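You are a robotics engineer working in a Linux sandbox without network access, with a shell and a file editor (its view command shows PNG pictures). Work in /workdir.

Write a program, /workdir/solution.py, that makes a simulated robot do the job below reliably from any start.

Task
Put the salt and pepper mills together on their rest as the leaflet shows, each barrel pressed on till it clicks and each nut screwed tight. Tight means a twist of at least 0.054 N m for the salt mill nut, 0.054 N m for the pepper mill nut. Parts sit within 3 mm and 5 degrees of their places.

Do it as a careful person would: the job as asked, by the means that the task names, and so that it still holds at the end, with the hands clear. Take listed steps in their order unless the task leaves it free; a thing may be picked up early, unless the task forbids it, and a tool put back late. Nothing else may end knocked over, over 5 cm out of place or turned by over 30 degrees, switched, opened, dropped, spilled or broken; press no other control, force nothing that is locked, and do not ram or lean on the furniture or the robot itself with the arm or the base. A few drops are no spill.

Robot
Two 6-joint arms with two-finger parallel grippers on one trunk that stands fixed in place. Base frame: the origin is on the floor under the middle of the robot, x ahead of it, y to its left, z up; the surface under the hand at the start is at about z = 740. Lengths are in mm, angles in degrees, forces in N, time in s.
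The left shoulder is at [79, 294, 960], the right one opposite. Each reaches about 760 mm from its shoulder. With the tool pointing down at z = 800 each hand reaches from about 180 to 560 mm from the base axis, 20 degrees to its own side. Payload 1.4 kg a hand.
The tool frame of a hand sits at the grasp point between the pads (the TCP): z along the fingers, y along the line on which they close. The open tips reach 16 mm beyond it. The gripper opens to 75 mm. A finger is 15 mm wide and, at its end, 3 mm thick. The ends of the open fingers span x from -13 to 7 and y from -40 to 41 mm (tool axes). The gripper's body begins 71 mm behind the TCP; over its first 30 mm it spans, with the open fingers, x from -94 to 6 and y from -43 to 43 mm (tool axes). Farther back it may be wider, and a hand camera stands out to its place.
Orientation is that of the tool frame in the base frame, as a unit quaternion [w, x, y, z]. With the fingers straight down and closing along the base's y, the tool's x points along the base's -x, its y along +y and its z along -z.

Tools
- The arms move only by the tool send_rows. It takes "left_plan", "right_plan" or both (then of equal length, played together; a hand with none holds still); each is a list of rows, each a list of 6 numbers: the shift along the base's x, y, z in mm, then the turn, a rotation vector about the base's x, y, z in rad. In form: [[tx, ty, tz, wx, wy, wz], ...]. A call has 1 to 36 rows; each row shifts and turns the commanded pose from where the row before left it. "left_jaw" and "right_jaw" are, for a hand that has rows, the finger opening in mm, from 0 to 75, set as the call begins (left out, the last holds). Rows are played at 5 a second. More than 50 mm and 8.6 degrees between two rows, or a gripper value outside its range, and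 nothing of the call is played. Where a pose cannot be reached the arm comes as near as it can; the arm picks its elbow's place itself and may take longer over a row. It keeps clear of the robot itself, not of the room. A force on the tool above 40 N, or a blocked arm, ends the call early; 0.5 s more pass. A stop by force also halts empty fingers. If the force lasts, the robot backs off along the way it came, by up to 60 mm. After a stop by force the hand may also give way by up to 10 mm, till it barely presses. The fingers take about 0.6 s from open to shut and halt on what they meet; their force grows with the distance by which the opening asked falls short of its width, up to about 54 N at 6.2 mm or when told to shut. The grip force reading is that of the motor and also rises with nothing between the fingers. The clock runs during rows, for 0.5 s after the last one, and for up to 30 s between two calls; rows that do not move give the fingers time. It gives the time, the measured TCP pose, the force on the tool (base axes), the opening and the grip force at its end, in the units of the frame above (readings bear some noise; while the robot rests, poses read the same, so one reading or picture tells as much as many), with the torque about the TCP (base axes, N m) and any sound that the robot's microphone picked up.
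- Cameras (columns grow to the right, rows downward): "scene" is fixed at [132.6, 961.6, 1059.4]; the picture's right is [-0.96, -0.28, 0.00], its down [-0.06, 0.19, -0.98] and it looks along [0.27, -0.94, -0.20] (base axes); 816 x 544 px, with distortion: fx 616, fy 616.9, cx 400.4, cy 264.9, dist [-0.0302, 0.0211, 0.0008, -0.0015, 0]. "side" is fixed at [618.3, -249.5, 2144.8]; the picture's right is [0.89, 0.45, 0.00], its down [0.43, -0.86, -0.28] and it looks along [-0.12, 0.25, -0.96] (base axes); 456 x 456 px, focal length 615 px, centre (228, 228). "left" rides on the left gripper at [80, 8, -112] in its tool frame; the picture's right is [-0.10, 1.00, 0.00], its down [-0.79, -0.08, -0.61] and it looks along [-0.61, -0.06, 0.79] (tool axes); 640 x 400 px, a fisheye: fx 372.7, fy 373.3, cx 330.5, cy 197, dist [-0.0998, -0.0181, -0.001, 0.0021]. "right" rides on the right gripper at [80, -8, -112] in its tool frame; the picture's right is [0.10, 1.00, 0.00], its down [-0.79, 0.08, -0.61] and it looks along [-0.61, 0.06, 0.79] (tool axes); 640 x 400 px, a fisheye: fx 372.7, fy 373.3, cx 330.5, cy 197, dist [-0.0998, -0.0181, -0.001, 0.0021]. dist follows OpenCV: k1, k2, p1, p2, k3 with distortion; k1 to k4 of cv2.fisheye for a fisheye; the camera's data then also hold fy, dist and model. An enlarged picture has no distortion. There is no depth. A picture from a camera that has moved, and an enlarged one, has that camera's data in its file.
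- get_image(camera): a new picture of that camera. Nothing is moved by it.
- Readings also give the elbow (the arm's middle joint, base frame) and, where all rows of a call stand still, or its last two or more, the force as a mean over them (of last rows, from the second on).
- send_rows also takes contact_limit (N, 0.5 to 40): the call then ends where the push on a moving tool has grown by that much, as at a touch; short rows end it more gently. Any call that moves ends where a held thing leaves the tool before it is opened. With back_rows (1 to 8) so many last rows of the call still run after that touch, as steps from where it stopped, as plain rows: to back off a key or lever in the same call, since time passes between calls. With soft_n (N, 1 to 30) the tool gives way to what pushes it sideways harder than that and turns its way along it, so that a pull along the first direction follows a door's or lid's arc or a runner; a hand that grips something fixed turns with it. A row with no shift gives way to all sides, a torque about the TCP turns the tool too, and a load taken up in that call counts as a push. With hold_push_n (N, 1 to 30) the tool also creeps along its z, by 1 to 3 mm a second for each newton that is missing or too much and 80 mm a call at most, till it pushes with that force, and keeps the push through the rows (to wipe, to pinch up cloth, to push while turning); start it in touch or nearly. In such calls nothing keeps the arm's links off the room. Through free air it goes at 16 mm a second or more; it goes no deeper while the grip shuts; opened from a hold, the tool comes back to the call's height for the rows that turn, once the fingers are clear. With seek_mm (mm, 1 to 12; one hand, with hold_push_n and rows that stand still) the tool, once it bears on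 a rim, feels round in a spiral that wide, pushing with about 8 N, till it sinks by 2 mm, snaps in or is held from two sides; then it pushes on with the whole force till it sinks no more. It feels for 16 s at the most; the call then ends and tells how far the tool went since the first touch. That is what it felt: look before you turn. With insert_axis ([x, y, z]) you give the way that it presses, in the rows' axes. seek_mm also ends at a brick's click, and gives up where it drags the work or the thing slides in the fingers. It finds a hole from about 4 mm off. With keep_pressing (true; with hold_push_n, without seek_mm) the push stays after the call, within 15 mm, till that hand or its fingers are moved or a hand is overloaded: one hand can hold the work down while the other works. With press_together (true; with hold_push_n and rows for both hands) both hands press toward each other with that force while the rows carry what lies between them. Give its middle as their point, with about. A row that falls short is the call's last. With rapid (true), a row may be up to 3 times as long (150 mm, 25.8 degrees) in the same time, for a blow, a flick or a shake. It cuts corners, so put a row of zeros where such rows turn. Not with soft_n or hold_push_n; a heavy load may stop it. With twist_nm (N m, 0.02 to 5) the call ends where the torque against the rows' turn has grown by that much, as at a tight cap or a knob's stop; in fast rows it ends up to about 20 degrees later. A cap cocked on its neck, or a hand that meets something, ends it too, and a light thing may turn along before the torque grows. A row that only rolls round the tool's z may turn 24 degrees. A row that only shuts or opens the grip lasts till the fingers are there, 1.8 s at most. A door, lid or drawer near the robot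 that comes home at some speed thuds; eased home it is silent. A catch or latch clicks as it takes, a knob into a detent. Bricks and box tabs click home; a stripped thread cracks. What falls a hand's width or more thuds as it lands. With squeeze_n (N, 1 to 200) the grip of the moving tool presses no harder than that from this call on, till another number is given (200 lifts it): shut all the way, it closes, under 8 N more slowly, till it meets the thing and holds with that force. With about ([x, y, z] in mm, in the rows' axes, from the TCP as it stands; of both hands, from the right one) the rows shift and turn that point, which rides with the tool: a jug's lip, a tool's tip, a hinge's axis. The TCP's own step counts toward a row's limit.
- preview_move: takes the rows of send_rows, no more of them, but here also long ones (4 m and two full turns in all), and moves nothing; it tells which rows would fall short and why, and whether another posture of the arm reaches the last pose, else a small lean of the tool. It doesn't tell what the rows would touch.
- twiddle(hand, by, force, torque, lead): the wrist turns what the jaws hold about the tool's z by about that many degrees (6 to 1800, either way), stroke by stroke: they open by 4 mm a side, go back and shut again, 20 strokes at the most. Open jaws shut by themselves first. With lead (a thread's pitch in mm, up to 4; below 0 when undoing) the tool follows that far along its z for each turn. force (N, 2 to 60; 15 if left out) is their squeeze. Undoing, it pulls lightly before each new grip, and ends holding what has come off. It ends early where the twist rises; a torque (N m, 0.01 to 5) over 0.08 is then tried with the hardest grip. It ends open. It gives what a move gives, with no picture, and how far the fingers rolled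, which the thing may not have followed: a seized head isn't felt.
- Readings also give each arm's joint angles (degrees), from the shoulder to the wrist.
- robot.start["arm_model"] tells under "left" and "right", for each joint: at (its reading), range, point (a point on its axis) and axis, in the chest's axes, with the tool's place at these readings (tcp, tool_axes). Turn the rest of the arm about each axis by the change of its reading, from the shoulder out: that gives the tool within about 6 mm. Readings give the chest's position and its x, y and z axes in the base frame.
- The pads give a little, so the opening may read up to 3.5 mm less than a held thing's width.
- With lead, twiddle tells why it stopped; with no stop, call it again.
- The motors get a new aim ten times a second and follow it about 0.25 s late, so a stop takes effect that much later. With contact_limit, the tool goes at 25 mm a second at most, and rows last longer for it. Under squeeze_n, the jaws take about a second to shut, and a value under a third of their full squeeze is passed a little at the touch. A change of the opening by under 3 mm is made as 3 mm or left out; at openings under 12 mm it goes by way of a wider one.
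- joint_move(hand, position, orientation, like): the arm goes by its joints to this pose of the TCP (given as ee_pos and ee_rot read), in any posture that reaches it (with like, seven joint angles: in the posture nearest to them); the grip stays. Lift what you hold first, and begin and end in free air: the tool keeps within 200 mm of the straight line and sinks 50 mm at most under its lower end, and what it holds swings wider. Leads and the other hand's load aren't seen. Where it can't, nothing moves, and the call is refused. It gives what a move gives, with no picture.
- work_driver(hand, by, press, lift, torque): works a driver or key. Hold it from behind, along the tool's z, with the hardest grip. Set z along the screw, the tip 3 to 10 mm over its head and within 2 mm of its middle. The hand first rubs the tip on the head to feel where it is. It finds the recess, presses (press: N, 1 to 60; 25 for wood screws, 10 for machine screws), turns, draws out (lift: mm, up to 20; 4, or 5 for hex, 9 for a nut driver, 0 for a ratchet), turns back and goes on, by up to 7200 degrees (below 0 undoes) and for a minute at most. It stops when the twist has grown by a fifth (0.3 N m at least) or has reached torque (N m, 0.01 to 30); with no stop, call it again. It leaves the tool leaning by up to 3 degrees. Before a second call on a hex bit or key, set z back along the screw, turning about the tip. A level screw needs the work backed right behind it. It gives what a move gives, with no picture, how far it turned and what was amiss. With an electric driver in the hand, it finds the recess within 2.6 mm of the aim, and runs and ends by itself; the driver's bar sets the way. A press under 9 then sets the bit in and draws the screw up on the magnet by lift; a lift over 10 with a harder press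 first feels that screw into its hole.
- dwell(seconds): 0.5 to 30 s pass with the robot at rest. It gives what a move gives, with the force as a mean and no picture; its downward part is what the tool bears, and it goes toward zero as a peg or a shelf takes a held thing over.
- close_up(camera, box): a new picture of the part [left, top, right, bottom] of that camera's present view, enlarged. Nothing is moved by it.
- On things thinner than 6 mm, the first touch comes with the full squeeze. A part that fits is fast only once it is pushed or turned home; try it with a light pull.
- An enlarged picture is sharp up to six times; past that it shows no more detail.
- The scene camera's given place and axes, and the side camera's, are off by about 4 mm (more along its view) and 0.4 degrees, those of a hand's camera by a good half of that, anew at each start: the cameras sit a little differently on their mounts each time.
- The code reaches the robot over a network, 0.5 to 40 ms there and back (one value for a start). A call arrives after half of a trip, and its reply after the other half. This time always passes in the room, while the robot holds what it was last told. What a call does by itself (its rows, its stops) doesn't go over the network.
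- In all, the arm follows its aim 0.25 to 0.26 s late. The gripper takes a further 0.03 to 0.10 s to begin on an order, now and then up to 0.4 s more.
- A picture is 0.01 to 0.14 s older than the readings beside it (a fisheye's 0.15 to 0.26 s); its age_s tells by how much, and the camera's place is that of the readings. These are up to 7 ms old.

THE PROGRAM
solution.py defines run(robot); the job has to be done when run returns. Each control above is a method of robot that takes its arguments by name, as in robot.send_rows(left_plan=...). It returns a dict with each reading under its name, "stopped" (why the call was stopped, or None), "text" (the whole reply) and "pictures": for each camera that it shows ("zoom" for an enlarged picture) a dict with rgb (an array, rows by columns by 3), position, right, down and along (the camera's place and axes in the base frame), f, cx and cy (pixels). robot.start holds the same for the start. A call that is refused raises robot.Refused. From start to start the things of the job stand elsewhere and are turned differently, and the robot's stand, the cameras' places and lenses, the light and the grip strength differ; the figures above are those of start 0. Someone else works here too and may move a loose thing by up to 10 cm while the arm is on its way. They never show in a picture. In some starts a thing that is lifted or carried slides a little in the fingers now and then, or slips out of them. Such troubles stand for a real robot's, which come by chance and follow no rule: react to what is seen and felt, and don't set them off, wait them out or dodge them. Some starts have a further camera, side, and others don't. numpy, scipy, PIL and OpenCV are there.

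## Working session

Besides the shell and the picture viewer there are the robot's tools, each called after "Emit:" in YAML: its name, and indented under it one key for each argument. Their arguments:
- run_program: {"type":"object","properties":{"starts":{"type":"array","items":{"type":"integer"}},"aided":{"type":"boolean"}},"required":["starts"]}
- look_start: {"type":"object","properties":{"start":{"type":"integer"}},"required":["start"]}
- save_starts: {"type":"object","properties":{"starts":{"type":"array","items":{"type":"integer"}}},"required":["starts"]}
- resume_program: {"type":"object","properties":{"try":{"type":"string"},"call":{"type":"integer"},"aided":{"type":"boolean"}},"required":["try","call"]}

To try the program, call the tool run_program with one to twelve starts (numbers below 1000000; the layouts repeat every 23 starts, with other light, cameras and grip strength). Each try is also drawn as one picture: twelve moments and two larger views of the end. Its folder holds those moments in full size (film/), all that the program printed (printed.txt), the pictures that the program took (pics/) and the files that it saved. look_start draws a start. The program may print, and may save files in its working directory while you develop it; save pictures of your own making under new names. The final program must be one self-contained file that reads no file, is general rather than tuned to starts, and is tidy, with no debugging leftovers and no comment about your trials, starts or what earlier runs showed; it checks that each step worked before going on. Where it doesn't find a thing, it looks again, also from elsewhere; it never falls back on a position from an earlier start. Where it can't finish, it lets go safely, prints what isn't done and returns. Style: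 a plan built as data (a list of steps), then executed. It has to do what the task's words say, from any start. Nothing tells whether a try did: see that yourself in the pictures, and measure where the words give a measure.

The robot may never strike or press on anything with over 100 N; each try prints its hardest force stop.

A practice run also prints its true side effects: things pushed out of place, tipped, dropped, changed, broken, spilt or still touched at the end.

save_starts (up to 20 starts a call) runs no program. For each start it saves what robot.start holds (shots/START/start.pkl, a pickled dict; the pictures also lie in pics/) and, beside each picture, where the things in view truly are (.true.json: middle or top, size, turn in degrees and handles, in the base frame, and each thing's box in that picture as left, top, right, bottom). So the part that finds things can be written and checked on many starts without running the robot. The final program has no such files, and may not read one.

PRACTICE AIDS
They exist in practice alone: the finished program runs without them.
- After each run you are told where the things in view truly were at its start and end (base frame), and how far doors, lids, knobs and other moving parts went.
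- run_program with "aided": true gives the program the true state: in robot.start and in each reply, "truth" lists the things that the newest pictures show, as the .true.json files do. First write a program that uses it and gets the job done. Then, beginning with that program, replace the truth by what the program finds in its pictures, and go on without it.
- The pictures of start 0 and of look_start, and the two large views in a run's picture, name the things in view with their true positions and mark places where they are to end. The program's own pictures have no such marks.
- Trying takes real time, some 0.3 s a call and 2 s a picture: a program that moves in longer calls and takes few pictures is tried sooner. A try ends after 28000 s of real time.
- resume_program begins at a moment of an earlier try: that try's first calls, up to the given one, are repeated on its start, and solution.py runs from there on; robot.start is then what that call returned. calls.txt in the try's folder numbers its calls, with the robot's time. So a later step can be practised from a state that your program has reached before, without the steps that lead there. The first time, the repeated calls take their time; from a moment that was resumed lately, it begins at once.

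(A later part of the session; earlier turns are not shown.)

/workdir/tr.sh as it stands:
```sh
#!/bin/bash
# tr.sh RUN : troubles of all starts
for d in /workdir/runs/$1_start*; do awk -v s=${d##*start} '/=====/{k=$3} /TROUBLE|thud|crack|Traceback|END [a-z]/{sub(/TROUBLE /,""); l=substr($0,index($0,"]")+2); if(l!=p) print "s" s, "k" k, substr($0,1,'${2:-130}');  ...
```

```bash
cd /workdir; cat m/g_planner.py
```

```text
from f_scene import *


# ---------------------------------------------------------------- choosing grasps, places and paths

# Grasps by the lean of the hand and its bearing. The last leans hold the part with the very tips, to reach farther.
USUAL_LEANS, FAR_LEANS = np.r_[-150:151:6, 45:64:6], np.r_[45:61:1.5]
PITCHES, BEARINGS = np.meshgrid(np.r_[USUAL_LEANS, FAR_LEANS] * DEG, np.arange(36) * 10 * DEG, indexing='ij')
SHALLOW = np.repeat([0, 3.5], [len(USUAL_LEANS), len(FAR_LEANS)])[:, None]
GRASPS = tool_turn(BEARINGS, PITCHES) @ shift(*-GRIP_POINT) @ shift(z=-SHALLOW)
TURNS = spin(2, BEARINGS[0])
BODY_HULLS = [PALM_HULL, Hull(box_corners((-75, -30, -190), (-13, 30, -101))), Hull(box_corners((-20, -14, -136), (72, 14, -114)))]
CAMERA_CORNERS = box_corners((-13, -13, -23), (13, 13, 2))
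LINK_BALLS = ((2, (0, 0, 0), 45), (2, (-60, 0, 60), 34), (2, (-60, 0, 130), 32), (2, (-60, 0, 190), 30),
              (3, (0, 0, 0), 38), (3, (-55, 0, 74), 40), (3, (0, 0, 74), 38))
SHELF_FRONT, SHELF_TOP, UPPER_ARM_RADIUS = 174, 900, 54
DETOUR = 7.0
WISHED_STOPS = ((330, 0), (450, 0), (560, 0), (330, 200), (330, -200), (470, 230), (470, -230))
BEARINGS_LYING = (-90, -45, 0, 45, 90)
BARREL_GRIP, SIDE_GRIP, BACK_OFF = 79, 12, 55

# A place for a part: its pose, the motions that the hand also makes there, the things that the fingers
# may come close to, and what the rest of the way costs for each of the TURNS of the part.
Place = namedtuple('Place', 'pose motions beside onward')


def grasps(kind):
    """The poses of a hand that holds the part, in the part's axes."""
    return shift(z=np.where(np.abs(PITCHES) < 91 * DEG, *PARTS[kind].grips)) @ GRASPS


def short_of(value, wanted, scale):
    return (np.maximum(wanted - value, 0) / scale) ** 2


def cheapest(turned_costs, place):
    return (turned_costs + place.onward[:, None, None, None]).min(0)


def skins(things):
    return np.concatenate([np.empty((0, 3))] + [carry(thing.pose, thing.shape.skin) for thing in things])


def link_balls(arm, q):
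    frames = links(arm.side, q)
    return [(carry(arm.hand.stand() @ frames[k], np.array([centre], float)), radius) for k, centre, radius in LINK_BALLS]


def hand_corners(arm, opening):
    """The corners of the fingers, and those of the rest of the hand."""
    finger = np.concatenate([hull.corners for hull in FINGER_HULLS]) + [0, opening / 2, 0]
    body = [hull.corners for hull in BODY_HULLS] + [carry(arm.camera.local, CAMERA_CORNERS)]
    return np.r_[finger, finger * [1, -1, 1]], np.concatenate(body)


def wires(hulls, step):
    """Points on the lines between the corners of each hull, one for each cell of this size."""
    lines = [polyline(ends, step / 3).points for corners in hulls for ends in itertools.combinations(corners, 2)]
    points = np.concatenate([*hulls, *lines])
    return points[np.unique(np.round(points / step), axis=0, return_index=True)[1]]


FINGER_WIRES = wires([hull.corners * [1, sign, 1] + [0, 30 * sign, 0] for hull in FINGER_HULLS for sign in (1, -1)], 14)
BODY_WIRES = wires([hull.corners + 10 * np.sign(hull.corners - hull.corners.mean(0)) for hull in BODY_HULLS], 20)
BALL = unit(np.delete(grid(*[[-1, 0, 1]] * 3), 13, axis=0))


def gaps(arm, T, q, opening, points, off_fingers=True):
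    """For each pose, the least distance from the arm to the points; off_fingers marks those that count for the fingers."""
    local = carry(inverse(T), points)
    near = ((local - [-10, 0, -85]) ** 2).sum(-1) < 150 ** 2
    X = local[near]
    beside = np.c_[X[:, 0], np.abs(X[:, 1]) - opening / 2, X[:, 2]]
    to_fingers = np.where(np.broadcast_to(off_fingers, near.shape)[near], np.minimum(*(hull.distance(beside) for hull in FINGER_HULLS)), 99)
    to_body = [hull.distance(X) for hull in BODY_HULLS + [Hull(carry(arm.camera.local, CAMERA_CORNERS))]]
    gap = np.full(near.shape, 50.0)
    gap[near] = np.min([to_fingers] + to_body, axis=0)
    gap, high = gap.min(1, initial=50), points[points[:, 2] > TABLE + 45]
    for centres, radius in link_balls(arm, q):
        gap = np.minimum(gap, cdist(centres[:, 0], high).min(1, initial=999) - radius)
    return gap


def own_gaps(arm, q, corners):
    """For each set of joint angles, the least distance from the hand's corners to the trunk's shelf and to the upper arm."""
    frames = links(arm.side, q)
    x, _, z = np.moveaxis(carry(frames[-1], corners), -1, 0)
    from_shoulder = carry(inverse(frames[1]) @ frames[-1], corners)
    to_arm = np.linalg.norm(from_shoulder - np.clip(from_shoulder, 0, UPPER_ARM * UP), axis=-1) - UPPER_ARM_RADIUS
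    return np.minimum(np.maximum(x - SHELF_FRONT, z - SHELF_TOP), to_arm).min(1)


class Planner:
    def __init__(self, scene, arms):
        self.scene, self.arms = scene, arms
        self.floor, self.span = 920.0, (-450.0, 450.0)
        self.strangers = np.empty((0, 3))
        self.latest, self.shunned = [], []

    def shun_latest(self):
        """Makes postures like that of the latest route's end dearer, since they led to trouble."""
        self.shunned += self.latest

    def take_stock(self):
        """Opens the space over the table once all parts are found, and notes what else stands there."""
        known, busy = skins(self.scene.things), self.scene.busy
        busy[cdist(TABLE_CELLS[:, :2], known[:, :2]).min(1) < 28] = 0
        cells = TABLE_CELLS[np.isfinite(busy) & (busy > BARE) & (TABLE_CELLS[:, :2] % 20 == 0).all(1)]
        self.strangers = np.concatenate([cells + height * UP for height in (20, 60)])
        self.floor, self.span = TABLE, (min(-450, known[:, 1].min() - 70), max(450, known[:, 1].max() + 70))

    def obstacles(self, arm, now=False):
        """The things, and points on the other arm: where it is now, or else where it will be."""
        other, points = arm.other, []
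        for T in [other.hand.pose] if now else other.stations:
            points += [carry(T, np.r_[FINGER_WIRES, BODY_WIRES, carry(other.camera.local, CAMERA_CORNERS)])]
            points += [centre + radius * BALL for centre, radius in link_balls(other, other.hand.readings_for(T)[0])]
        return [thing for thing in self.scene.things if thing is not arm.held], np.concatenate(points)

    def clearance(self, arm, T, q, opening, beside=(), absent=(), now=False):
        """For each pose, the least distance to any thing, the table, the robot or the limits of the free space."""
        things, other_arm = self.obstacles(arm, now)
        far = np.r_[skins(thing for thing in things if thing not in [*beside, *absent]), other_arm]
        points = np.r_[far, skins(thing for thing in things if thing in beside and thing not in absent)]
        gap = gaps(arm, T, q, opening, points, np.arange(len(points)) < len(far))
        fingers, body = hand_corners(arm, opening)
        _, y, z = np.moveaxis(np.concatenate([carry(T, fingers) + 7 * UP, carry(T, body)], 1), -1, 0)
        limits = np.min([z - self.floor, y - self.span[0], self.span[1] - y], axis=(0, 2))
        return np.min([gap, limits, own_gaps(arm, q, np.r_[fingers, body])], axis=0)

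    def room(self, arm, T, opening, absent=()):
        return self.clearance(arm, T[None], arm.hand.readings_for(T[None])[0], opening, absent=absent)[0]

    def roomiest(self, arm, T, width, absent=()):
        """The opening that keeps the fingers farthest both from a part of this width and from all else."""
        openings = np.minimum(width + np.array([14, 22, 30]), 75)
        return min(openings, key=lambda opening: np.exp((width - opening) / 8) + np.exp(-self.room(arm, T, opening, absent) / 4))

    def strain(self, arm, T, opening, beside=(), absent=(), sight=None):
        """A cost for each pose of the hand, infinite where it cannot go; sight is a point that it should see."""
        q, room = arm.hand.readings_for(T)
        cost = np.full(len(T), np.inf)
        able = np.flatnonzero((room > 2 * DEG) & (carry(T, np.concatenate(hand_corners(arm, opening)))[..., 2].min(1) > self.floor - 5))
        if not len(able):
            return cost
        gap = self.clearance(arm, T[able], q[able], opening, beside, absent)
        able, gap = able[gap > 1.5], gap[gap > 1.5]
        T, q = T[able], q[able]
        cost[able] = short_of(room[able], 12 * DEG, 5 * DEG) + short_of(gap, 16, 4.5) + (q[:, 5] / 2.2) ** 2 + (q[:, 4] - np.pi / 2) ** 2
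        cost[able] += 2 * (gaps(arm, T, q, opening, self.strangers, False) < 8)
        for posture in (posture for other, posture in self.shunned if other is arm):
            cost[able] += 4 * np.exp(-((q - posture) ** 2).sum(1) / (28 * DEG) ** 2)
        if sight is not None:
            things, other_arm = self.obstacles(arm)
            points = np.r_[skins(thing for thing in things if thing not in [*beside, *absent]), other_arm]
            eyes = (T @ arm.camera.local)[:, :3, 3]
            for part in (0.2, 0.4, 0.55, 0.7, 0.82):
                cost[able] += 1.4 * (cdist(eyes + part * (sight - eyes), points).min(1, initial=99) < 15)
        return cost

    def strain_at(self, arm, part, place, T):
        """The cost of each pose of a hand that takes the part from the place or brings it there."""
        opening = min(75, PARTS[part.kind].width + 14)
        cost = self.strain(arm, T, opening, [part, *place.beside], [part], carry(place.pose, part.shape.centre[None])[0])
        for motion in place.motions:
            able = np.isfinite(cost)
            cost[able] = np.maximum(cost[able], self.strain(arm, motion @ T[able], opening, [part, *place.beside], [part]))
        return cost + ((np.arccos(np.clip(-T[:, 2, 2], -1, 1)) - 20 * DEG) / (35 * DEG)) ** 2

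    def grasp_costs(self, part, place):
        """The cost of each grasp by each arm, with the part at the place."""
        T = (place.pose @ grasps(part.kind)).reshape(-1, 4, 4)
        costs = np.full((2, len(T)), np.inf)
        sound = np.isfinite(self.grasp_faults(part)).ravel()
        costs[:, sound] = [self.strain_at(arm, part, place, T[sound]) for arm in self.arms]
        return costs.reshape(2, *PITCHES.shape)

    @staticmethod
    def grasp_faults(part):
        """The cost of each grasp as such: the part has to stay off the palm and in sight, and its lugs or corners off the pads."""
        held = inverse(grasps(part.kind)[:, 0])
        gap = np.min([hull.distance(carry(held, part.shape.skin)).min(1) for hull in BODY_HULLS], axis=0)
        bottom = held[:, :3, 3] - camera_mount('left')[:3, 3]
        cost = np.where(gap > 5, short_of(np.arctan2(-bottom[:, 0], bottom[:, 2]), 14 * DEG, 4 * DEG), np.inf)[:, None] + 2 * SHALLOW + 0 * BEARINGS
        if part.kind == 'ring':
            aside = np.abs(wrap(BEARINGS, np.pi))
            cost = cost + np.where(aside < 45 * DEG, (aside / (35 * DEG)) ** 2, 2 * DETOUR)
        return cost + (part.kind == 'shaft') * (wrap(BEARINGS, np.pi / 2) / (17 * DEG)) ** 2

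    def free_places(self, part, poses=None):
        """Places on the bare table where the part can be set down on its way: in these poses, or else upright or lying."""
        others = skins(thing for thing in self.scene.things if thing is not part)
        taken, shape, places = cKDTree(np.r_[others, TABLE_CELLS[self.scene.busy > BARE]][:, :2]), part.shape, []
        if poses is None:
            lying_down = part.kind in ('shaft', 'barrel') or tilt(part.pose) > 25 * DEG
            poses = [spin(2, bearing * DEG) @ T for T in shape.restings if lying_down and abs(T[2, 2]) < 0.1 for bearing in BEARINGS_LYING]
            poses += shape.restings[:part.kind != 'shaft']
        for T in poses:
            spine = carry(T, np.linspace(0, shape.height, 5)[:, None] * UP)
            room = taken.query((TABLE_CELLS[:, None] + spine)[..., :2])[0].min(1) - shape.radius
            for wish in WISHED_STOPS if room.max() > 16 else []:
                merit = np.where(room > 16, 1.5 * np.minimum(room, 55) - np.linalg.norm(TABLE_CELLS[:, :2] - wish, axis=1), -np.inf)
                places.append(Place(shift(*TABLE_CELLS[merit.argmax()]) @ T, [shift(z=HOVER)], [], np.zeros(len(TURNS))))
        return places

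    def turned_costs(self, part, place):
        """The cost of each grasp by each arm, for each of the TURNS of the part at the place."""
        costs = self.grasp_costs(part, place).astype(np.float32)
        return np.stack([np.roll(costs, -k, axis=-1) for k in range(len(TURNS))])

    def detours(self, part, goal):
        """The stops where the part may be taken anew, and for each grasp what the way on from it then costs."""
        faults, stops = self.grasp_faults(part), self.free_places(part)
        onward, tables = cheapest(self.turned_costs(part, goal), goal), [self.turned_costs(part, stop) for stop in stops]
        for _ in range(3):
            stops = [stop._replace(onward=(costs + faults + onward).min((1, 2, 3)) + DETOUR) for stop, costs in zip(stops, tables)]
            onward = np.min([onward] + [cheapest(costs, stop) for stop, costs in zip(stops, tables)], axis=0)
        return stops, onward

    def plan(self, part, origin, goal):
        """The arm and the grasp for the next leg of the part's way to the goal."""
        first = self.grasp_costs(part, origin) + self.grasp_faults(part)
        total = first + cheapest(self.turned_costs(part, goal), goal)
        if total.min() > DETOUR + 5:
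            total = first + self.detours(part, goal)[1]
        if not np.isfinite(total.min()):
            raise Trouble(f'no way is found to bring the {part.kind} to its place')
        which, *grasp = np.unravel_index(total.argmin(), total.shape)
        note('plan', part, self.arms[which], grasp, first[which][tuple(grasp)], total.min())
        return self.arms[which], grasps(part.kind)[tuple(grasp)]

    def best_turn(self, arm, place):
        """The least cost of going on by way of the place with the part as it sits in the hand, and its pose there."""
        part = arm.held
        poses = place.pose @ TURNS @ spin(2, -part.key)
        costs, able = place.onward.astype(float), np.isfinite(place.onward)
        if able.any():
            costs[able] += self.strain_at(arm, part, place, poses[able] @ inverse(part.local))
        return costs.min(), place, poses[costs.argmin()]

    def choose_place(self, arm, goal):
        """Where the held part goes next, to the goal or to a stop, and its pose there."""
        options = [self.best_turn(arm, goal)]
        if options[0][0] > DETOUR + 5:
            options += [self.best_turn(arm, stop) for stop in self.detours(arm.held, goal)[0]]
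        cost, place, T = min(options, key=lambda option: option[0])
        note('place', cost, place is goal, T[:3, 3])
        if not np.isfinite(cost):
            raise Trouble(f'the {arm.held.kind} cannot be brought anywhere as it is held')
        return place, T

    def presser(self, barrel, upright, beside):
        """The arm and the grasp, by the barrel's top, that give way least when they push it down.

        The pads hold it upright only along the line on which they close, so that should be the way it leans.
        """
        options = shift(z=BARREL_GRIP) @ tool_turn(*grid(BEARINGS[0], np.arange(-6, 55, 6) * DEG).T)
        unheld = np.cross((upright @ options)[:, :3, 1], barrel.pose[:3, 2])[:, 2]
        best = (np.inf, None, None)
        for arm in self.arms:
            places = (upright, barrel.pose, shift(z=HOVER) @ barrel.pose)
            costs = np.max([self.strain(arm, T @ options, 75, beside, sight=barrel.centre) for T in places], axis=0)
            for k in np.flatnonzero(np.isfinite(costs)):
                give = (rises(arm.side, arm.hand.readings_for(upright @ options[k])[0], GRIP_POINT) ** 2 / STIFFNESS).sum()
                best = min(best, (costs[k] + 3 * give + (unheld[k] / (2 * DEG)) ** 2, arm, options[k]), key=lambda option: option[0])
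        if best[1] is None:
            raise Trouble('no hand reaches the top of the barrel')
        return best[1:]

    def stroke(self, arm, nut, beside, longest):
        """The merit, the first pose and the angle of the longest easy stroke in which the arm turns the nut clockwise."""
        place = Place(shift(*nut.pose[:3, 3]), [shift(z=25)], beside, None)
        usable = np.isfinite(self.grasp_faults(nut)[:, 0]) & (np.abs(PITCHES[:, 0] - 15 * DEG) < 40 * DEG) & (SHALLOW[:, 0] == 0)
        T = place.pose @ grasps('nut')[usable]
        costs = self.strain_at(arm, nut, place, T.reshape(-1, 4, 4)).reshape(T.shape[:2]) + self.grasp_faults(nut)[usable]
        steps = np.arange(round(longest / (10 * DEG)) + 1)
        merits = (steps[:, None, None] - 2 * np.maximum.accumulate([np.roll(costs, k, axis=-1) for k in steps]))[3:]
        count, *grasp = np.unravel_index(merits.argmax(), merits.shape)
        return merits.max(), T[tuple(grasp)], (count + 3) * 10 * DEG

    def side_grips(self, arm, head, beside):
        """The easiest poses, with their costs, in which the arm holds the head from the side."""
        yaws, pitches = np.meshgrid(BEARINGS[0, ::2], np.arange(60, 103, 6) * DEG, indexing='ij')
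        T = shift(*head.pose[:3, 3] + SIDE_GRIP * UP) @ tool_turn(yaws, pitches) @ shift(*-GRIP_POINT)
        costs = np.maximum(*(self.strain(arm, T.reshape(-1, 4, 4) @ shift(z=-back), 75, beside) for back in (0, BACK_OFF)))
        costs = costs.reshape(yaws.shape) + ((pitches - 92 * DEG) / (18 * DEG)) ** 2
        return [(costs[k].min(), T[k, costs[k].argmin()]) for k in np.argsort(costs.min(1))[:6]]

    def side_views(self, arm, nut, _):
        """Poses, with their costs, from which the arm sees the nut from the side."""
        bearing = np.arctan2(*(nut.centre - shoulder(arm.side))[1::-1])
        return [self.vantage(arm, nut.pose[:3, 3], 310, bearing + aside * DEG, 50 * DEG) for aside in (-35, 0, 35)]

    def two_hands(self, stations, part, nut, beside, longest):
        """The arm that helps, with its pose, and the arm that turns the nut, with its first pose and its stroke.

        stations gives the poses in which an arm can help at the part.
        """
        options = []
        for helper, turner in (self.arms, self.arms[::-1]):
            for cost, station in stations(helper, part, beside):
                if np.isfinite(cost):
                    with helper.stationed([station]):
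                        merit, T, angle = self.stroke(turner, nut, beside, longest)
                    options.append((merit - 2 * cost, helper, station, turner, T, angle))
        merit, *choice = max(options, key=lambda option: option[0], default=[-np.inf])
        if not np.isfinite(merit):
            raise Hopeless('the hands cannot work at the nut together')
        note('stroke', choice, merit)
        return choice

    def vantage(self, arm, point, distance, yaw, pitch, across=None):
        """The cost and the pose of a hand whose camera sees the point from about this distance and direction.

        With across, another camera's line of sight, it looks across that line rather than along the yaw.
        """
        options = grid(np.arange(-125, 126, 12.5) * DEG, np.arange(-18, 55, 8) * DEG, distance + np.array([0, 50, 110, 180]))
        ahead = arm.camera.local[:3, 3] + options[:, 2:] * [-np.sin(23 * DEG), 0, np.cos(23 * DEG)]
        T = shift(*point) @ tool_turn(options[:, 0], options[:, 1]) @ shift(*-ahead.T)
        cost = (((options - [yaw, pitch, distance]) / [25 * DEG if across is None else np.pi, 15 * DEG, 70]) ** 2).sum(1)
        if across is not None:
            cost += (unit(point - (T @ arm.camera.local)[:, :3, 3]) @ unit(across) / 0.35) ** 2
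        cost += self.strain(arm, T, 75, sight=point)
        able = np.isfinite(cost)
        if able.any():
            cost[able] += short_of(self.clearance(arm, T[able], arm.hand.readings_for(T[able])[0], 75), 30 if across is None else 48, 8)
        return cost.min(), T[cost.argmin()]

    @staticmethod
    def way_up(arm, T, level, back):
        """Joint angles that draw the hand back along its fingers and raise it to the level, drawing in and leaning no more than it must."""
        q, room = arm.hand.readings_for(T @ shift(z=-back))
        T, corners = (T @ shift(z=-back), [q]) if back and room > 0 else (T, [])
        inward = unit((shoulder(arm.side) - T[:3, 3]) * [1, 1, 0])
        options = grid(np.arange(-40, 241, 20.0), np.arange(0, 51, 10) * DEG)
        options = options[np.argsort(np.abs(options[:, 0]) + 150 * options[:, 1])]
        poses = shift(*(T[:3, 3] + options[:, :1] * inward).T)
        poses[:, :3, :3] = Rotation.from_rotvec(options[:, 1:] * np.cross(UP, inward)).as_matrix() @ T[:3, :3]
        for rise in np.linspace(0, level - T[2, 3], max(0, int((level - T[2, 3]) / 45) + 2))[1:] if level > T[2, 3] else []:
            q, room = arm.hand.readings_for(shift(z=rise) @ poses)
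            corners.append(q[(room > 4 * DEG).argmax()])
        return corners

    def route(self, arm, goal, opening):
        """Joint angles along a path to the goal that keeps well clear of everything, and the pace that is safe at each."""
        options, self.latest = [], [(arm, arm.hand.readings_for(goal)[0])]
        things, other_arm = self.obstacles(arm, now=True)
        for level, back in [(830, 0), (890, 0), *itertools.product((0, 945, 1000, 1055), (0, 30, 100))]:
            corners = [*self.way_up(arm, arm.hand.pose, level, back), *self.way_up(arm, goal, level, back)[::-1], arm.joints(goal)]
            along, angles_at = joint_path(arm.side, np.array([arm.hand.q, *corners]))
            marks = crowded_ends(along[-1], int(along[-1] / 9) + 12)
            q = angles_at(marks)
            first, last = arm.hand.bend(q[0]), arm.hand.bend(q[-1])
            T = arm.hand.stand() @ forward(arm.side, q + first + np.outer(marks / marks[-1], last - first))
            gap = self.clearance(arm, T, q, opening, now=True)
            if arm.held:
                held, shape = T @ arm.held.local, arm.held.shape
                gap = np.minimum(gap, shape.distance(carry(inverse(held), np.r_[skins(things), other_arm])).min(1))
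                gap = np.minimum(gap, carry(held, shape.skin)[..., 2].min(1) - TABLE)
            if gap.min() > min(3, gap[0] - 2.5, gap[-1] - 2.5):
                straying = 3 + 0.03 * np.minimum(np.minimum(marks, marks[::-1]), 150)
                risk = sum(60 * zone.max() for zone in np.array_split(np.exp(-gap / straying), 5))
                crossing = (gaps(arm, T, q, opening, self.strangers) < 20).mean()
                options.append((along[-1] / 350 + risk + 8 * crossing, q[1:], np.clip(0.7 * gap, 5, 32)))
        if not options:
            raise NoPath(f'no free path is found for the {arm.side} arm')
        return min(options, key=lambda option: option[0])[1:]
```

```bash
cd /workdir; cat m/e_arm.py; ./tr.sh 026
```

```text
from d_belief import *


# ---------------------------------------------------------------- one arm: its moves and its pictures

GRIP_POINT = np.array([-1.0, 0, 8])
WIDE_BOX = [180, 0, 480, 300]


def parking(side):
    return shift(250, -370 * SIDES[side], 990) @ tool_turn(0, 0)


def joint_path(side, corners):
    """How far along a path through these joint angles each of them lies, and a function that gives the angles at any distance."""
    dense = np.concatenate([np.linspace(a, b, 12, endpoint=False) for a, b in itertools.pairwise(corners)] + [corners[-1:]])
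    T = forward(side, dense)
    moves = np.linalg.norm(np.diff(T[:, :3, 3], axis=0), axis=1)
    turns = Rotation.from_matrix(T[1:, :3, :3] @ np.swapaxes(T[:-1, :3, :3], 1, 2)).magnitude()
    along = np.r_[0, np.cumsum(np.maximum(moves, 330 * np.maximum(turns, np.abs(np.diff(dense, axis=0)).max(1))) + 1e-6)]
    return along[::12], lambda marks: np.transpose([np.interp(marks, along, joint) for joint in dense.T])


def crowded_ends(length, count):
    """Distances from 0 to the length that lie closest together at both ends."""
    return length * (1 - np.cos(np.linspace(0, np.pi, count))) / 2


def paced(side, corners, pace):
    """Rows of joint angles along a path through the corners. They keep to the pace at each corner, and change it gently."""
    along, angles_at = joint_path(side, corners)
    marks = crowded_ends(along[-1], 150)
    limits = np.r_[0, np.interp(marks[1:-1], along, np.broadcast_to(pace, len(along))), 0]
    speeds = np.sqrt((limits ** 2 + 0.65 * np.max(pace) * np.abs(marks[:, None] - marks)).min(1))
    times = np.r_[0, np.cumsum(2 * np.diff(marks) / (speeds[1:] + speeds[:-1]))]
    return angles_at(np.interp(np.linspace(0, times[-1], max(3, int(times[-1]) + 2))[1:], times, marks))


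class Arm:
    """An arm is sent to its aim (joint angles) plus a trim, which makes up for its sag and friction.

    Its stations are the poses that it will take, which the other arm has to keep clear of.
    """

    def __init__(self, robot, belief, side):
        self.robot, self.side, self.reply, self.other = robot, side, robot.start, None
        self.hand = Hand(belief, side, joint_readings(side, robot.start))
        self.aim, self.trim, self.sent = self.hand.q, np.zeros(6), forward(side, self.hand.q)
        self.lens = robot.start['pictures'][side]
        self.eye = carry(inverse(self.sent), self.lens['position'][None])
        mount = pose(self.eye[0], camera_mount(side)[:3, :3])
        self.camera = Frame(belief, self.hand, mount, spread(2.3, 2.3, 2.3, 0.3, 0.3, 0.3))
        self.held, self.jaw, self.clicked = None, 75.0, False
        self.stations, self.parked = [parking(side)], False

    @property
    def opening(self):
        return self.reply[f'{self.side}_opening']

    @property
    def wrench(self):
        force = self.reply.get(f'{self.side}_mean force', self.reply[f'{self.side}_force'])
        return np.r_[force, 1000 * np.array(self.reply[f'{self.side}_moment'])]

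    @contextmanager
    def stationed(self, poses):
        self.stations = poses
        try:
            yield
        finally:
            self.stations = [parking(self.side)]

    def read(self, reply):
        """Takes in the readings of an arm that was at rest, or was stopped."""
        self.reply, q = reply, joint_readings(self.side, reply)
        if np.abs(q - self.hand.q).max() > 0.04 * DEG:
            self.hand.follow([q])

    def play(self, path, jaw=None, **options):
        """Plays joint angles, one row each, and takes in the readings."""
        if jaw is not None:
            self.jaw = options[f'{self.side}_jaw'] = float(np.clip(jaw, 0, 75))
        for part in np.array_split(np.array(path), (len(path) + 35) // 36):
            poses = [self.sent, *forward(self.side, part + self.trim)]
            rows = [step_between(a, b).round(6).tolist() for a, b in itertools.pairwise(poses)]
            self.reply = self.robot.send_rows(**{f'{self.side}_plan': rows}, **options)
            self.aim, self.sent, self.parked = part[-1], poses[-1], False
            self.clicked |= bool(re.search('heard.*(click|snap)', self.reply['text']))
            self.other.read(self.reply)
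            if self.reply['stopped'] or 'out of reach' in self.reply['text']:
                self.fell_short()
            else:
                self.hand.follow(part - part[-1] + joint_readings(self.side, self.reply))

    def fell_short(self):
        """After a move that ended early, the pose that is read becomes the commanded one. Only a small shortfall is no trouble."""
        side, reply = self.side, self.reply
        self.read(reply)
        short = step_between(self.sent, forward(side, self.hand.q))
        self.aim, self.trim, self.sent = self.hand.q, np.zeros(6), forward(side, self.hand.q)
        if reply['stopped']:
            raise (Slip if 'left the tool' in reply['stopped'] else Trouble)(f"the {side} arm was stopped: {reply['stopped']}")
        position, orientation, like = (np.array(reply[f'{side}_{name}']).tolist() for name in ('ee_pos', 'ee_rot', 'joint angles'))
        with suppress(self.robot.Refused):
            self.read(self.robot.joint_move(hand=side, position=position, orientation=orientation, like=like))
        if np.linalg.norm(short[:3]) > 8 or np.linalg.norm(short[3:]) > 4 * DEG:
            raise Trouble(f'a pose was out of the reach of the {side} arm')

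    def hold(self, rows, **options):
        self.play([self.aim] * rows, **options)

    def open(self, jaw):
        for _ in range(3):
            with suppress(Slip):
                self.hold(3, jaw=jaw)
            if self.opening > self.jaw - 5:
                return
        raise Trouble(f'the fingers of the {self.side} hand do not open')

    def relax(self, still=0, **options):
        """Takes all push off the hand where it is."""
        self.drop_trim()
        self.move([self.hand.q], 20, still, **options)

    def shut(self, squeeze):
        self.relax(4, jaw=0, squeeze_n=squeeze)

    def has(self, part):
        """Whether the fingers are as far apart as they are round this part."""
        return max(PARTS[part.kind].width - 8, 2.5) < self.opening < 2 * max(part.shape.bands)[0] + 2

    def rebase(self, part=0.8, wanted=None):
        """Trims by a part of the lag behind the aim, or behind the wanted angles; the next move makes up for it."""
        trim = np.clip(self.trim + part * ((self.aim if wanted is None else wanted) - self.hand.q), -2 * DEG, 2 * DEG)
        self.trim, self.aim = trim, self.aim + self.trim - trim

    def drop_trim(self):
        self.aim, self.trim = self.aim + self.trim, np.zeros(6)

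    def reaches(self, T):
        return self.hand.readings_for(T)[1] > 2 * DEG

    def joints(self, T, push=0.0, point=GRIP_POINT):
        """The joint angles to ask for so that the hand has the pose while it pushes straight down at the point."""
        q, room = self.hand.readings_for(T)
        if room < 0:
            raise Trouble(f'a pose is beyond the reach of the {self.side} arm')
        return q - push * rises(self.side, q, point) / STIFFNESS if push else q

    def move(self, corners, pace=32, still=2, **options):
        """Goes through the corners. Pictures are a little late, so the last rows stand still."""
        self.play([*paced(self.side, np.array([self.aim, *corners]), pace), *[corners[-1]] * still], **options)

    def glide(self, T, pace=12, **options):
        """Moves the hand along a straight line."""
        start = self.hand.pose
        count = int(np.linalg.norm(T[:3, 3] - start[:3, 3]) / 15) + 1
        self.move([self.joints(between(start, T, (k + 1) / count)) for k in range(count)], pace, 1, **options)

    def miss(self, T, point=GRIP_POINT):
        """How far a point of the hand is from where the pose would put it."""
        return (carry(self.hand.pose, point[None]) - carry(T, point[None]))[0]

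    def settle(self, T, point=GRIP_POINT, tolerance=1.1):
        """Works the hand onto a pose in free air, against the friction of its joints. It gives up where it rests on something."""
        for _ in range(5):
            if np.linalg.norm(self.miss(T, point)) < tolerance or self.wrench[2] > 4:
                return
            self.rebase()
            self.play([self.joints(T)])

    def picture(self, points=None):
        """An enlarged picture that holds the points, or a wide one. An outstretched arm is slow to come to rest."""
        if self.hand.q[2] < 36 * DEG:
            self.hold(2)
        box = WIDE_BOX
        if points is not None:
            seen = carry(inverse(self.camera.pose), points)
            flat = np.clip(seen[:, :2] / np.maximum(seen[:, 2:], 10), (-0.9, -0.6), (0.9, 0.4))
            half = max(0.55 * np.ptp(flat, axis=0).max(), 50 / max(seen[:, 2].mean(), 100), 0.15)
            middle = (flat.min(0) + flat.max(0)) / 2
            middle[1] = max(middle[1], half - 0.62)
            lens = self.lens
            K = np.array([[lens['f'], 0, lens['cx']], [0, lens['fy'], lens['cy']], [0, 0, 1]])
            corners = cv2.fisheye.distortPoints((middle + half * grid([-1, 1], [-1, 1]))[None], K, lens['dist'])[0]
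            box = [corners[:2, 0].mean(), corners[::2, 1].mean(), corners[2:, 0].mean(), corners[1::2, 1].mean()]
            box = np.clip(np.round(box), 0, [640, 400] * 2).astype(int).tolist()
        for _ in range(2):
            picture = self.robot.close_up(camera=self.side, box=box)['pictures']['zoom']
            if np.linalg.norm(carry(forward(self.side, self.hand.q), self.eye) - picture['position']) < 2:
                break
            self.hold(2)
        return View(picture)
s23 k16 [697] the collar is not between the fingers
s23 k20 [1003] the nut is not between the fingers
s26 k3 [85] the foot is not where it should be
s26 k3 [89] no way is found to bring the foot to its place
s26 k3 [101] END no way is found to bring the foot to its place
s27 k11 [472] !! send_rows stopped in row 8 (left hand): the held thing left the tool; the commanded pose is now the measured one heard: t
s27 k11 [472] the left arm was stopped: stopped in row 8 (left hand): the held thing left the tool; the commanded pose is now the measured
s27 k23 [1502] the nut is not between the fingers
s27 k23 [1562] a pose was out of the reach of the right arm
s28 k11 [469] the left arm was stopped: stopped in row 8 (left hand): the held thing left the tool; the commanded pose is now the measured
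s28 k12 [567] the left arm was stopped: stopped in row 1 (left hand): the force on the tool passed its limit at 40 N (the readings are fro
s28 k16 [760] the left arm was stopped: stopped in row 7 (left hand): the held thing left the tool; the commanded pose is now the measured
s28 k19 [975] the nut is not where it should be
s28 k17 [1065] no free path is found for the left arm
s28 k19 [1175] END the nut cannot be found again
s30 k19 [836] !! send_rows None heard: thud
s30 k19 [847] the nut is not where it should be
s30 k17 [938] no free path is found for the right arm
s30 k19 [1007] no way is found to bring the nut to its place
s30 k19 [1019] END no way is found to bring the nut to its place
s31 k22 [1291] no way is found to bring the nut to its place
s31 k22 [1304] END no way is found to bring the nut to its place
s32 k7 [320] a pose was out of the reach of the left arm
s32 k15 [648] the collar is not where it should be
s32 k16 [717] the collar is not between the fingers
s32 k23 [1576] the nut is not between the fingers
s36 k7 [271] the left arm was stopped: stopped in row 8 (left hand): the held thing left the tool; the commanded pose is now the measured
s36 k20 [996] the nut is not between the fingers
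s36 k20 [1075] the nut does not go down
s41 k11 [460] the left arm was stopped: stopped in row 4 (left hand): the held thing left the tool; the commanded pose is now the measured
s41 k16 [721] !! send_rows stopped in row 8 (right hand): the held thing left the tool; the commanded pose is now the measured one heard: 
s41 k16 [721] the right arm was stopped: stopped in row 8 (right hand): the held thing left the tool; the commanded pose is now the measur
s42 k5 [208] the shaft is held up 11 mm above its seat
s42 k10 [478] the sleeve is not where it should be
s42 k17 [913] a pose is beyond the reach of the left arm
s42 k17 [976] the head is held up 21 mm above its seat
s42 k20 [1389] the nut is not between the fingers
s42 k20 [1396] a pose was out of the reach of the left arm
s42 k21 [1477] a pose is beyond the reach of the left arm
s44 k16 [615] the collar is not between the fingers
```

```bash
cd /workdir; cat m/f_scene.py; cat lg.sh lr.sh
```

```text
from e_arm import *


# ---------------------------------------------------------------- the things on the table

TEMPLATES = {kind: Template(shape) for kind, shape in SHAPES.items() if kind != 'fingers'}
TABLE_CELLS = grid(np.arange(180, 840, 10.0), np.arange(-640, 641, 10.0), [TABLE])
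KEY_STEP = 0.5 * DEG
BARE = 0.035
HIDDEN, GONE, THERE, MOVED = range(4)
COUNTS = {'holder': 1, **{kind: 2 for kind in PARTS}}
USUAL_RESTINGS = [(kind, SHAPES[kind].restings[kind == 'barrel']) for kind in COUNTS if kind != 'shaft']
LIKELY = {'rest': 0.6, 'holder': 0.62, 'barrel': 0.5}
WARMTH = {'shaft': 3, 'ring': 4}
Sighting = namedtuple('Sighting', 'kind pose support evidence')


def lying(T, shift_mm, turn_deg):
    """The covariance, in its own axes, of a thing that rests on the table in about this pose."""
    level = inverse(T) @ shift(*T[:3, 3])
    turn_deg *= 1 if tilt(T) > 0.1 else 0.5
    return turned(level, spread(shift_mm, shift_mm, 0.2, 0.15, 0.15, turn_deg))


class Thing(Frame):
    """A thing with its pose. Its doubt is how it may have been displaced since it was last seen."""

    def __init__(self, belief):
        super().__init__(belief, None, np.eye(4), np.zeros((6, 6)))
        self.tones = []

    def become(self, kind, parent, local, covariance, doubt):
        self.kind, self.shape, self.doubt = kind, SHAPES[kind], doubt
        self.reset(parent, local, covariance)
        self.supports = []
        self.forget_key()

    def forget_key(self):
        self.votes, self.key_felt = np.zeros(round((self.shape.key_period or KEY_STEP) / KEY_STEP)), False

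    @property
    def key(self):
        """The angle of its slots, lugs or square in its own axes."""
        return self.votes.argmax() * KEY_STEP

    def feel_key(self, direction):
        """Takes in that a flat of the thing faces in this direction."""
        x, y, _ = direction @ self.pose[:3, :3]
        self.votes = 1.0 * (np.arange(len(self.votes)) == round(np.arctan2(y, x) / KEY_STEP) % len(self.votes))
        self.key_felt = True

    @property
    def tone(self):
        tones, weights = np.transpose([(0, 1e-6), *self.tones])
        return np.average(tones, weights=weights)

    @property
    def keyed_pose(self):
        return self.pose @ spin(2, self.key)

    @property
    def centre(self):
        return carry(self.pose, self.shape.centre[None])[0]

    @property
    def corners(self):
        return carry(self.pose, self.shape.corners)

    def edges(self, T):
        return self.shape.edges(inverse(T)[:3, 3], self.key if self.votes.any() else None)


class Scene:
    """All things found so far, and the looking that finds and follows them."""

    def __init__(self, belief, arms):
        self.belief, self.arms = belief, arms
        self.things, self.lost, self.decoys, self.spare = [], [], [], Thing(self.belief)
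        self.busy, self.sorting = np.full(len(TABLE_CELLS), np.inf), True

    def of_kind(self, kind):
        return [thing for thing in self.things if thing.kind == kind]

    def add(self, kind, parent, local, covariance, doubt):
        """A thing of this kind has been found: one that was lost, or else a new one."""
        thing = next((thing for thing in self.lost if thing.kind == kind), None) or Thing(self.belief)
        if thing in self.lost:
            self.lost.remove(thing)
        thing.become(kind, parent, local, covariance, doubt)
        self.things.append(thing)
        return thing

    def lose(self, thing):
        """The thing is no longer where it was last seen."""
        thing.hang_on(None)
        self.things.remove(thing)
        self.lost.append(thing)

    def unhidden(self, arm, view, thing):
        """A function that keeps those of a thing's edges that neither a hand nor another thing hides."""
        to_camera = inverse(arm.camera.pose)
        hands = [(other, inverse(to_camera @ other.hand.pose)) for other in self.arms if thing.kind != 'fingers'
                 and (other is arm or np.linalg.norm(other.hand.pose[:3, 3] - thing.centre) < 200)]
        sight = unit(thing.centre - arm.camera.pose[:3, 3])
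        others = [(other.shape, inverse(to_camera @ other.pose)) for other in self.things if other is not thing
                  and np.linalg.norm(np.cross(other.centre - thing.centre, sight))
                  < np.linalg.norm(other.shape.corners[-1] - other.shape.centre) + np.linalg.norm(thing.shape.corners[-1] - thing.shape.centre)]

        def keep(T, edges):
            seen = carry(T, edges.points)
            shown = view.holds(view.project(seen))
            for other, back in hands:
                shown &= ~hand_hides(back[:3, 3], carry(back, seen), other.opening, 0.7 if other is arm else 1.2)
            for shape, back in others:
                if shown.any():
                    shown[shown] = ~shape.hides(back[:3, 3], carry(back, seen[shown]))
            return pick_edges(edges, shown)

        return keep

    def measure(self, arm, view, thing, doubt=0.0, least_shown=0.0):
        """The fit of a thing in the view, or None if too little of it shows."""
        T, H = thing.seen_from(arm.camera)
        if not view.holds(view.project(carry(T, thing.shape.skin))).any():
            return None
        keep, whole = self.unhidden(arm, view, thing), thing.edges(T)
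        points = keep(T, whole).points
        if len(points) < max(25, least_shown * len(whole.points)):
            return None
        covariance = H @ self.belief.covariance @ H.T + model_error(T, points) + doubt
        return fit(view, T, covariance, lambda T: keep(T, thing.edges(T)))

    def observe(self, arm, view, thing, least_shown=0.15, doubt=1):
        """Takes in what the view shows of a thing, and tells whether it is HIDDEN, GONE, THERE or MOVED a little.

        doubt scales how far from its believed pose the thing is also looked for.
        """
        found = self.measure(arm, view, thing, 0.0, least_shown)
        if found is None:
            return HIDDEN
        displaced = self.measure(arm, view, thing, doubt ** 2 * thing.doubt) if doubt else None
        moved = displaced is not None and displaced.support > found.support + (0.07 if found.surprise < 20 else -0.03)
        found = displaced if moved else found
        thing.supports.append(found.support)
        note('observe', arm, view, thing, found, moved)
        if found.support < (0.33 + 0.05 * doubt if moved else 0.28):
            return GONE
        if moved:
            thing.loosen(doubt ** 2 * thing.doubt)
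        softened = np.linalg.inv(np.eye(6) + found.information @ model_error(found.pose, found.points))
        self.belief.update(thing.seen_from(arm.camera)[1], softened @ found.information, softened @ found.pull)
        if thing.shape.round and self.sorting and found.support > 0.4:
            self.read_tone(arm, view, thing)
        if thing.shape.key_period and not thing.key_felt:
            self.read_key(arm, view, thing, found.pose)
        return MOVED if moved else THERE

    def read_key(self, arm, view, thing, T):
        """Votes on the angle of a thing's key.

        An edge counts as much as a turn would move it across itself, and a view as much as it has one clear answer.
        """
        keep, eye, votes = self.unhidden(arm, view, thing), inverse(T)[:3, 3], np.zeros(len(thing.votes))
        near, pixels_a_mm = T @ spin(2, np.arange(-6, 6) * KEY_STEP), view.f / T[2, 3]
        for k in range(6, len(votes), 12):
            edges = keep(T, thing.shape.key_edges(eye, k * KEY_STEP))
            if len(edges.points):
                relief, stroke = view.relief(moved_edges(near, edges))
                way = unit(view.project(carry(near @ spin(2, 0.01), edges.points)) - view.project(carry(near, edges.points)))
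                weight = np.linalg.norm(stroke, axis=-1) / pixels_a_mm * (1 - (way * unit(stroke)).sum(-1) ** 2)
                votes[k - 6:k + 6] = (relief * weight).sum(1) / (weight.sum(1) + 10)
        votes = gaussian_filter1d(votes, 1.2, mode='wrap') - gaussian_filter1d(votes, 16, mode='wrap')
        rival = np.roll(votes, -votes.argmax())[16:-16].max() / max(votes.max(), 1e-6)
        clear = np.clip(2 * (1 - rival), 0.1, 1)
        thing.votes = (1 - 0.3 * clear) * thing.votes + clear * np.maximum(votes, 0) * min(1, pixels_a_mm / 6) ** 2
        note('key', view, thing, T, 100 * votes)

    def read_tone(self, arm, view, thing):
        """Notes how pale the thing's wall is beside what it stands on, which is high for the salt mill's parts.

        Its ceramic burrs are warmer in hue than the steel ones, its other parts cooler than wood and brass.
        """
        T = inverse(arm.camera.pose) @ thing.pose
        wall, facing = thing.shape.wall(inverse(T)[:3, 3])
        shown = self.unhidden(arm, view, thing)(T, wall).points
        floor = carry(thing.parent.pose, thing.parent.shape.corners)[:, 2].max() if thing.parent else TABLE
        radius = np.linalg.norm((carry(thing.pose, thing.shape.skin) - thing.centre)[:, :2], axis=1).max()
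        around = carry(inverse(arm.camera.pose), arc((*thing.centre[:2], floor), radius + 11, 2.0).points)
        around = around[view.holds(view.project(around))]
        if len(shown) > 20 and len(around) > 20:
            red, green, blue = np.transpose([np.median(sample(view.image, view.project(X)), axis=0) for X in (carry(T, shown), around)])
            own, beside = np.log(green) + WARMTH.get(thing.kind, -6) * (red - blue) / (red + blue)
            thing.tones.append((own - beside, facing ** 2 * len(shown) / len(wall.points) * min(view.f / T[2, 3], 4)))

    def look(self, arms, *things, frame=None, doubt=1):
        """Takes a close picture of the things with each arm, and tells for each thing whether it is HIDDEN, GONE or THERE.

        Where one picture moves a thing, the pictures before it are taken in once more.
        """
        frame = np.concatenate([thing.corners for thing in things]) if frame is None else frame
        views, answers = [(arm, arm.picture(frame)) for arm in arms], []
        for (arm, view), rest in itertools.product(views, set(self.of_kind('rest')) - set(things)):
            self.observe(arm, view, rest, doubt=min(doubt, 1))
        for thing in things:
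            seen = []
            for k, (arm, view) in enumerate(views):
                seen.append(self.observe(arm, view, thing, doubt=doubt))
                for earlier in views[:k] if seen[-1] == MOVED else []:
                    self.observe(*earlier, thing, doubt=0)
            answers.append(min(max(seen), THERE))
        return answers

    def see_fingers(self, arm):
        """Places the camera on its hand by where it sees the open fingers."""
        self.spare.become('fingers', arm.hand, np.eye(4), spread(0.1, 0.1, 0.1, 0.05, 0.05, 0.05), 0.0)
        self.observe(arm, arm.picture(self.spare.corners), self.spare)

    def sightings(self, arm, view, restings, near=None):
        """What the view seems to show besides the known things, best first."""
        camera, mount, found = arm.camera.pose, arm.camera.local, []
        cells = grid(*(np.arange(4.0, size, 8) for size in view.size[::-1]))[:, ::-1]
        open_view = ~hand_hides(mount[:3, 3], carry(mount, 300 * view.rays(cells)), arm.opening, 3).reshape(view.size[1] // 8, -1)
        low, high = (TABLE_CELLS[0], TABLE_CELLS[-1]) if near is None else (near - 30, near + 30)

        def spots(step):
            places = grid(np.arange(low[0], high[0], step), np.arange(low[1], high[1], step), [TABLE + 10])
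            seen = carry(inverse(camera), places)
            pixels = view.project(seen)
            shown = view.holds(pixels, 10) & (seen[:, 2] < 600)
            columns, rows = (pixels[shown] // 8).astype(int).T
            return places[shown][open_view[rows, columns], :2]

        for kind, resting in restings:
            for score, T in detect(view, camera, open_view, TEMPLATES[kind], resting, spots, self.floor, 5 if near is None else 2):
                self.spare.become(kind, None, T, lying(T, 1.5, 2), 0.0)
                if score > 0.33 and not self.explained(self.spare.centre, camera[:3, 3]):
                    good = self.measure(arm, view, self.spare, 0.0, 0.65)
                    if good and good.support > 0.36:
                        length = np.sqrt(len(good.points) * getattr(self.spare.shape, 'step', 2.0))
                        found.append(Sighting(kind, camera @ good.pose, good.support, (good.support - 0.25) * length))
        return sorted(found, key=lambda sighting: -sighting.evidence)

    def explained(self, point, eye):
        """Whether a known thing is at the point or in front of it."""
        ray = point + unit(eye - point) * np.arange(0, 200, 4.0)[:, None]
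        return any(thing.shape.distance(carry(inverse(thing.pose), ray)).min() < 2 for thing in self.things + self.decoys)

    def scan(self, arm, restings, least=0.0):
        """Looks from where the arm is for things that lie in one of these ways, and adds those that fit at least so well."""
        view, kinds = arm.picture(), {kind for kind, _ in restings}
        rivals = restings + [usual for usual in USUAL_RESTINGS if usual[0] not in kinds and 'rest' not in kinds]
        for thing in sorted(self.things, key=lambda thing: -len(thing.shape.skin)):
            self.observe(arm, view, thing, 0.6, doubt=int(not thing.shape.round))
        self.map_table(arm, view)
        tried = []
        for hint in self.sightings(arm, view, restings):
            shape = SHAPES[hint.kind]
            centre = carry(hint.pose, shape.centre[None])[0]
            if hint.support < LIKELY.get(hint.kind, 0.42) or self.explained(centre, arm.camera.pose[:3, 3]) \
                    or any(np.linalg.norm(centre - other) < 15 for other in tried):
                continue
            tried.append(centre)
            close = arm.picture(carry(hint.pose, shape.corners))
            best = self.sightings(arm, close, rivals, centre)
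            note('inspect', hint, best, close)
            on_print = not self.sorting and self.busy[cdist(TABLE_CELLS, [centre]).argmin()] > BARE
            if best and best[0].kind in kinds and best[0].support > max(least, 0.65 * on_print, LIKELY.get(best[0].kind, 0.42)):
                T = self.laid(best[0].kind, best[0].pose)
                thing = self.add(best[0].kind, None, T, lying(T, 6, 3), lying(T, 8, 6))
                self.observe(arm, close, thing)
                if thing.kind == 'holder':
                    self.find_shafts(arm, thing)
                if least:
                    return

    def floor(self, places):
        """The height of what a thing at each place would lie on: the table or, if it has fallen there, the rest or the holder."""
        heights = np.full(len(places), TABLE)
        for block in [] if self.sorting else self.of_kind('rest') + self.of_kind('holder'):
            inside = block.shape.distance(carry(inverse(block.pose), np.c_[places[:, :2], np.full(len(places), TABLE + 5)])) < 0
            heights[inside] = TABLE + block.shape.corners[-1, 2]
        return heights

    def laid(self, kind, T):
        """The pose nearest to T in which a thing of this kind lies at rest."""
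        shape = SHAPES[kind]
        resting = min(shape.restings, key=lambda R: abs(tilt(R) - tilt(T)))
        centre = carry(T, shape.centre[None])[0]
        bearing = np.arctan2(T[1, 2], T[0, 2]) if abs(resting[2, 2]) < 0.999 else heading(T @ inverse(resting))
        level = shift(*centre[:2], self.floor(centre[None])[0]) @ spin(2, bearing) @ resting
        return level @ spin(2, heading(inverse(level) @ T))

    def find_shafts(self, arm, holder):
        """Looks into both sockets of the holder."""
        self.things = [thing for thing in self.things if thing.parent is not holder]
        for x in (-32, 32):
            shaft = self.add('shaft', holder, shift(x, 0, 13), spread(0.5, 0.5, 0.3, 1, 1, 0), spread(1, 1, 1, 2, 2, 0))
            self.observe(arm, arm.picture(shaft.corners), shaft)
        for shaft in sorted(self.of_kind('shaft'), key=lambda shaft: np.inf if shaft.parent is not holder else sum(shaft.supports))[:-2]:
            self.things.remove(shaft)

    def map_table(self, arm, view):
        """Keeps, for each cell of the table, the least contrast that any view showed round it."""
        seen, mount = carry(inverse(arm.camera.pose), TABLE_CELLS), arm.camera.local
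        pixels = view.project(seen)
        shown = view.holds(pixels, 12) & (seen[:, 2] < 600) & ~hand_hides(mount[:3, 3], carry(mount, seen), arm.opening, 6)
        contrast = cv2.dilate(cv2.blur(view.contrast, (3, 3)), np.ones((21, 21), np.uint8))
        columns, rows = pixels[shown].astype(int).T
        self.busy[shown] = np.minimum(self.busy[shown], contrast[rows, columns])
#!/bin/bash
# lg.sh run step [max lines]
sed -n "/===== $2 /,\$p" /workdir/runs/$1/log.txt | grep -v "^  File\|^    [a-z~^]\|^     *[~^]" | cut -c1-140 | grep -v "${4:-zzzz}" | head -${3:-100}
#!/bin/bash
# lr.sh run from to [exclude]
awk -F'[][]' -v a=$2 -v b=$3 '$2>=a && $2<=b' /workdir/runs/$1/log.txt | grep -v "${4:-zzzz}" | sed -E 's/ +/ /g; s/\[ /[/g' | cut -c1-${5:-150}
```

```bash
cd /workdir; ./lr.sh 026_start30 800 850 'xxxx' 260
```

```text
[802] grip nut 18.9 force [-0.2 0.3 -0. ] pads on part [-0.2 -0. 12.3]
[805] v273 l see nut 0.71 s1 n124 d[0.5 -0.6 -0.2 -0.7 -0.5] 
[805] place 0.4337934364457967 True [491.7 27.7 905.2]
[806] WATCH cost 2.7 dist 300 from vertical 77 own 51 apart 75
[812] v274 l see nut 0.59 s0 n123 d[0.5 0.1 -0.4 0.1 0.2] 
[812] v275 r see nut 0.60 s1 n79 d[-0.2 -0.9 -1. 0.6 0.3] 
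[812] v276 l see head 0.89 s5 n145 d[-1.2 0.5 -0.3 -0.4 4.1] MOVED
[812] key 72.5 now 36.5 peak 3 next 2 world 44.0
[812] v277 r see head 0.60 s6 n77 d[0.5 -0.7 0.1 4.1 -2.4] MOVED
[812] key 72.5 now 6.0 peak 2 next 2 world 43.8
[812] v278 l see head 0.86 s13 n137 d[-0.1 0.4 0.1 -2.3 1.3] 
[812] key 72.5 now 37.0 peak 4 next 2 world 43.9
[812] line_up miss [-3.8 -2.1 6. ] turn [-0.3 -0. -0.7]
[818] v279 l see nut 0.58 s0 n119 d[0.5 0. -0.3 0.1 0. ] 
[818] v280 r see nut 0.66 s0 n64 d[0. 0.4 -0.2 0.2 -0.3] 
[818] v281 l see head 0.88 s5 n126 d[0. 0. 0.3 -0.6 0.6] 
[818] key 49.0 now 48.0 peak 4 next 2 world 20.5
[818] v282 r see head 0.79 s14 n86 d[1.1 0.3 0. 5.8 -4.1] MOVED
[818] key 49.0 now 31.0 peak 1 next 1 world 20.1
[818] v283 l see head 0.68 s7 n131 d[0.1 0.9 -0.3 -1.5 0.1] 
[818] key 68.5 now 67.0 peak 2 next 1 world 39.6
[818] line_up miss [1.4 2. 2. ] turn [0.1 0.1 -0.4]
[819] lower 27.0 p0 miss [1.8 2.3 -2.5] F [0. -0.3 -0.4]
[820] lower 20.5 p0 miss [0. 2. -5.3] F [-1.8 1.7 -0.8]
[821] lower 13.7 p0 miss [1.4 0.6 -3.1] F [-1.2 -0.1 -0.3]
[822] lower 13.7 p0 miss [1.3 -0.8 -1.5] F [-2.8 4. -2.5]
[823] lower 13.7 p0 miss [1.4 -0.9 -0.3] F [1.8 -1.6 -0.2]
[824] lower 13.7 p0 miss [0.5 -0.3 2.8] F [0.2 -0.3 -1.2]
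[825] lower 11.2 p0 miss [0.6 -0.5 5. ] F [1.5 -0.2 0.4]
[826] lower 12.7 p1 miss [-1.1 0.5 -0. ] F [2.7 -1. 0.7]
[827] lower 10.2 p0 miss [-0.1 -0.4 0.7] F [1. -1.2 -0.1]
[828] lower 7.7 p0 miss [0.1 -0.7 2.2] F [0.3 0.5 0. ]
[829] lower 5.2 p0 miss [0.7 -1.3 2.9] F [2.9 -2.5 2.8]
[830] lower 2.7 p0 miss [1.3 -1.4 5.6] F [3.2 -3.5 2.5]
[831] lower 4.8 p1 miss [0.1 -0.8 3.4] F [3.6 -2.1 1.1]
[832] lower 4.7 p2 miss [0.3 -0.6 3. ] F [1. -0.1 2.1]
[833] lower 4.2 p3 miss [-0.1 -0.7 3. ] F [-3. 2.3 1.7]
[833] met 7.152723057564799
[836] !! send_rows None heard: thud
[843] v284 l see rest 0.95 s1 n101 d[0.4 -0.8 -0.2 -0.1 -0.1] 
[843] v285 r see nut 0.17 s5 n167 d[-0.9 -0.1 -2.7 0.2 0.2] 
[843] v286 l see nut 0.07 s1 n158 d[-0.3 -0.1 0.6 0.2 -0.4] 
[845] v287 l see rest 0.95 s0 n100 d[-0. -0.3 -0.4 -0.1 -0. ] 
[845] v287 l see nut 0.07 s0 n164 d[0. 0. 0.8 0.1 0. ] 
[847] v288 l see rest 0.95 s0 n103 d[-0. -0.3 -0.3 -0.1 -0. ] 
[847] v288 l see nut 0.19 s10 n159 d[-3.8 0.5 28.4 -2.3 -0.4] MOVED
[847] TROUBLE the nut is not where it should be
[847] ===== 17 fit the salt mill's head clock 1148 real 2367 cpu 112
```

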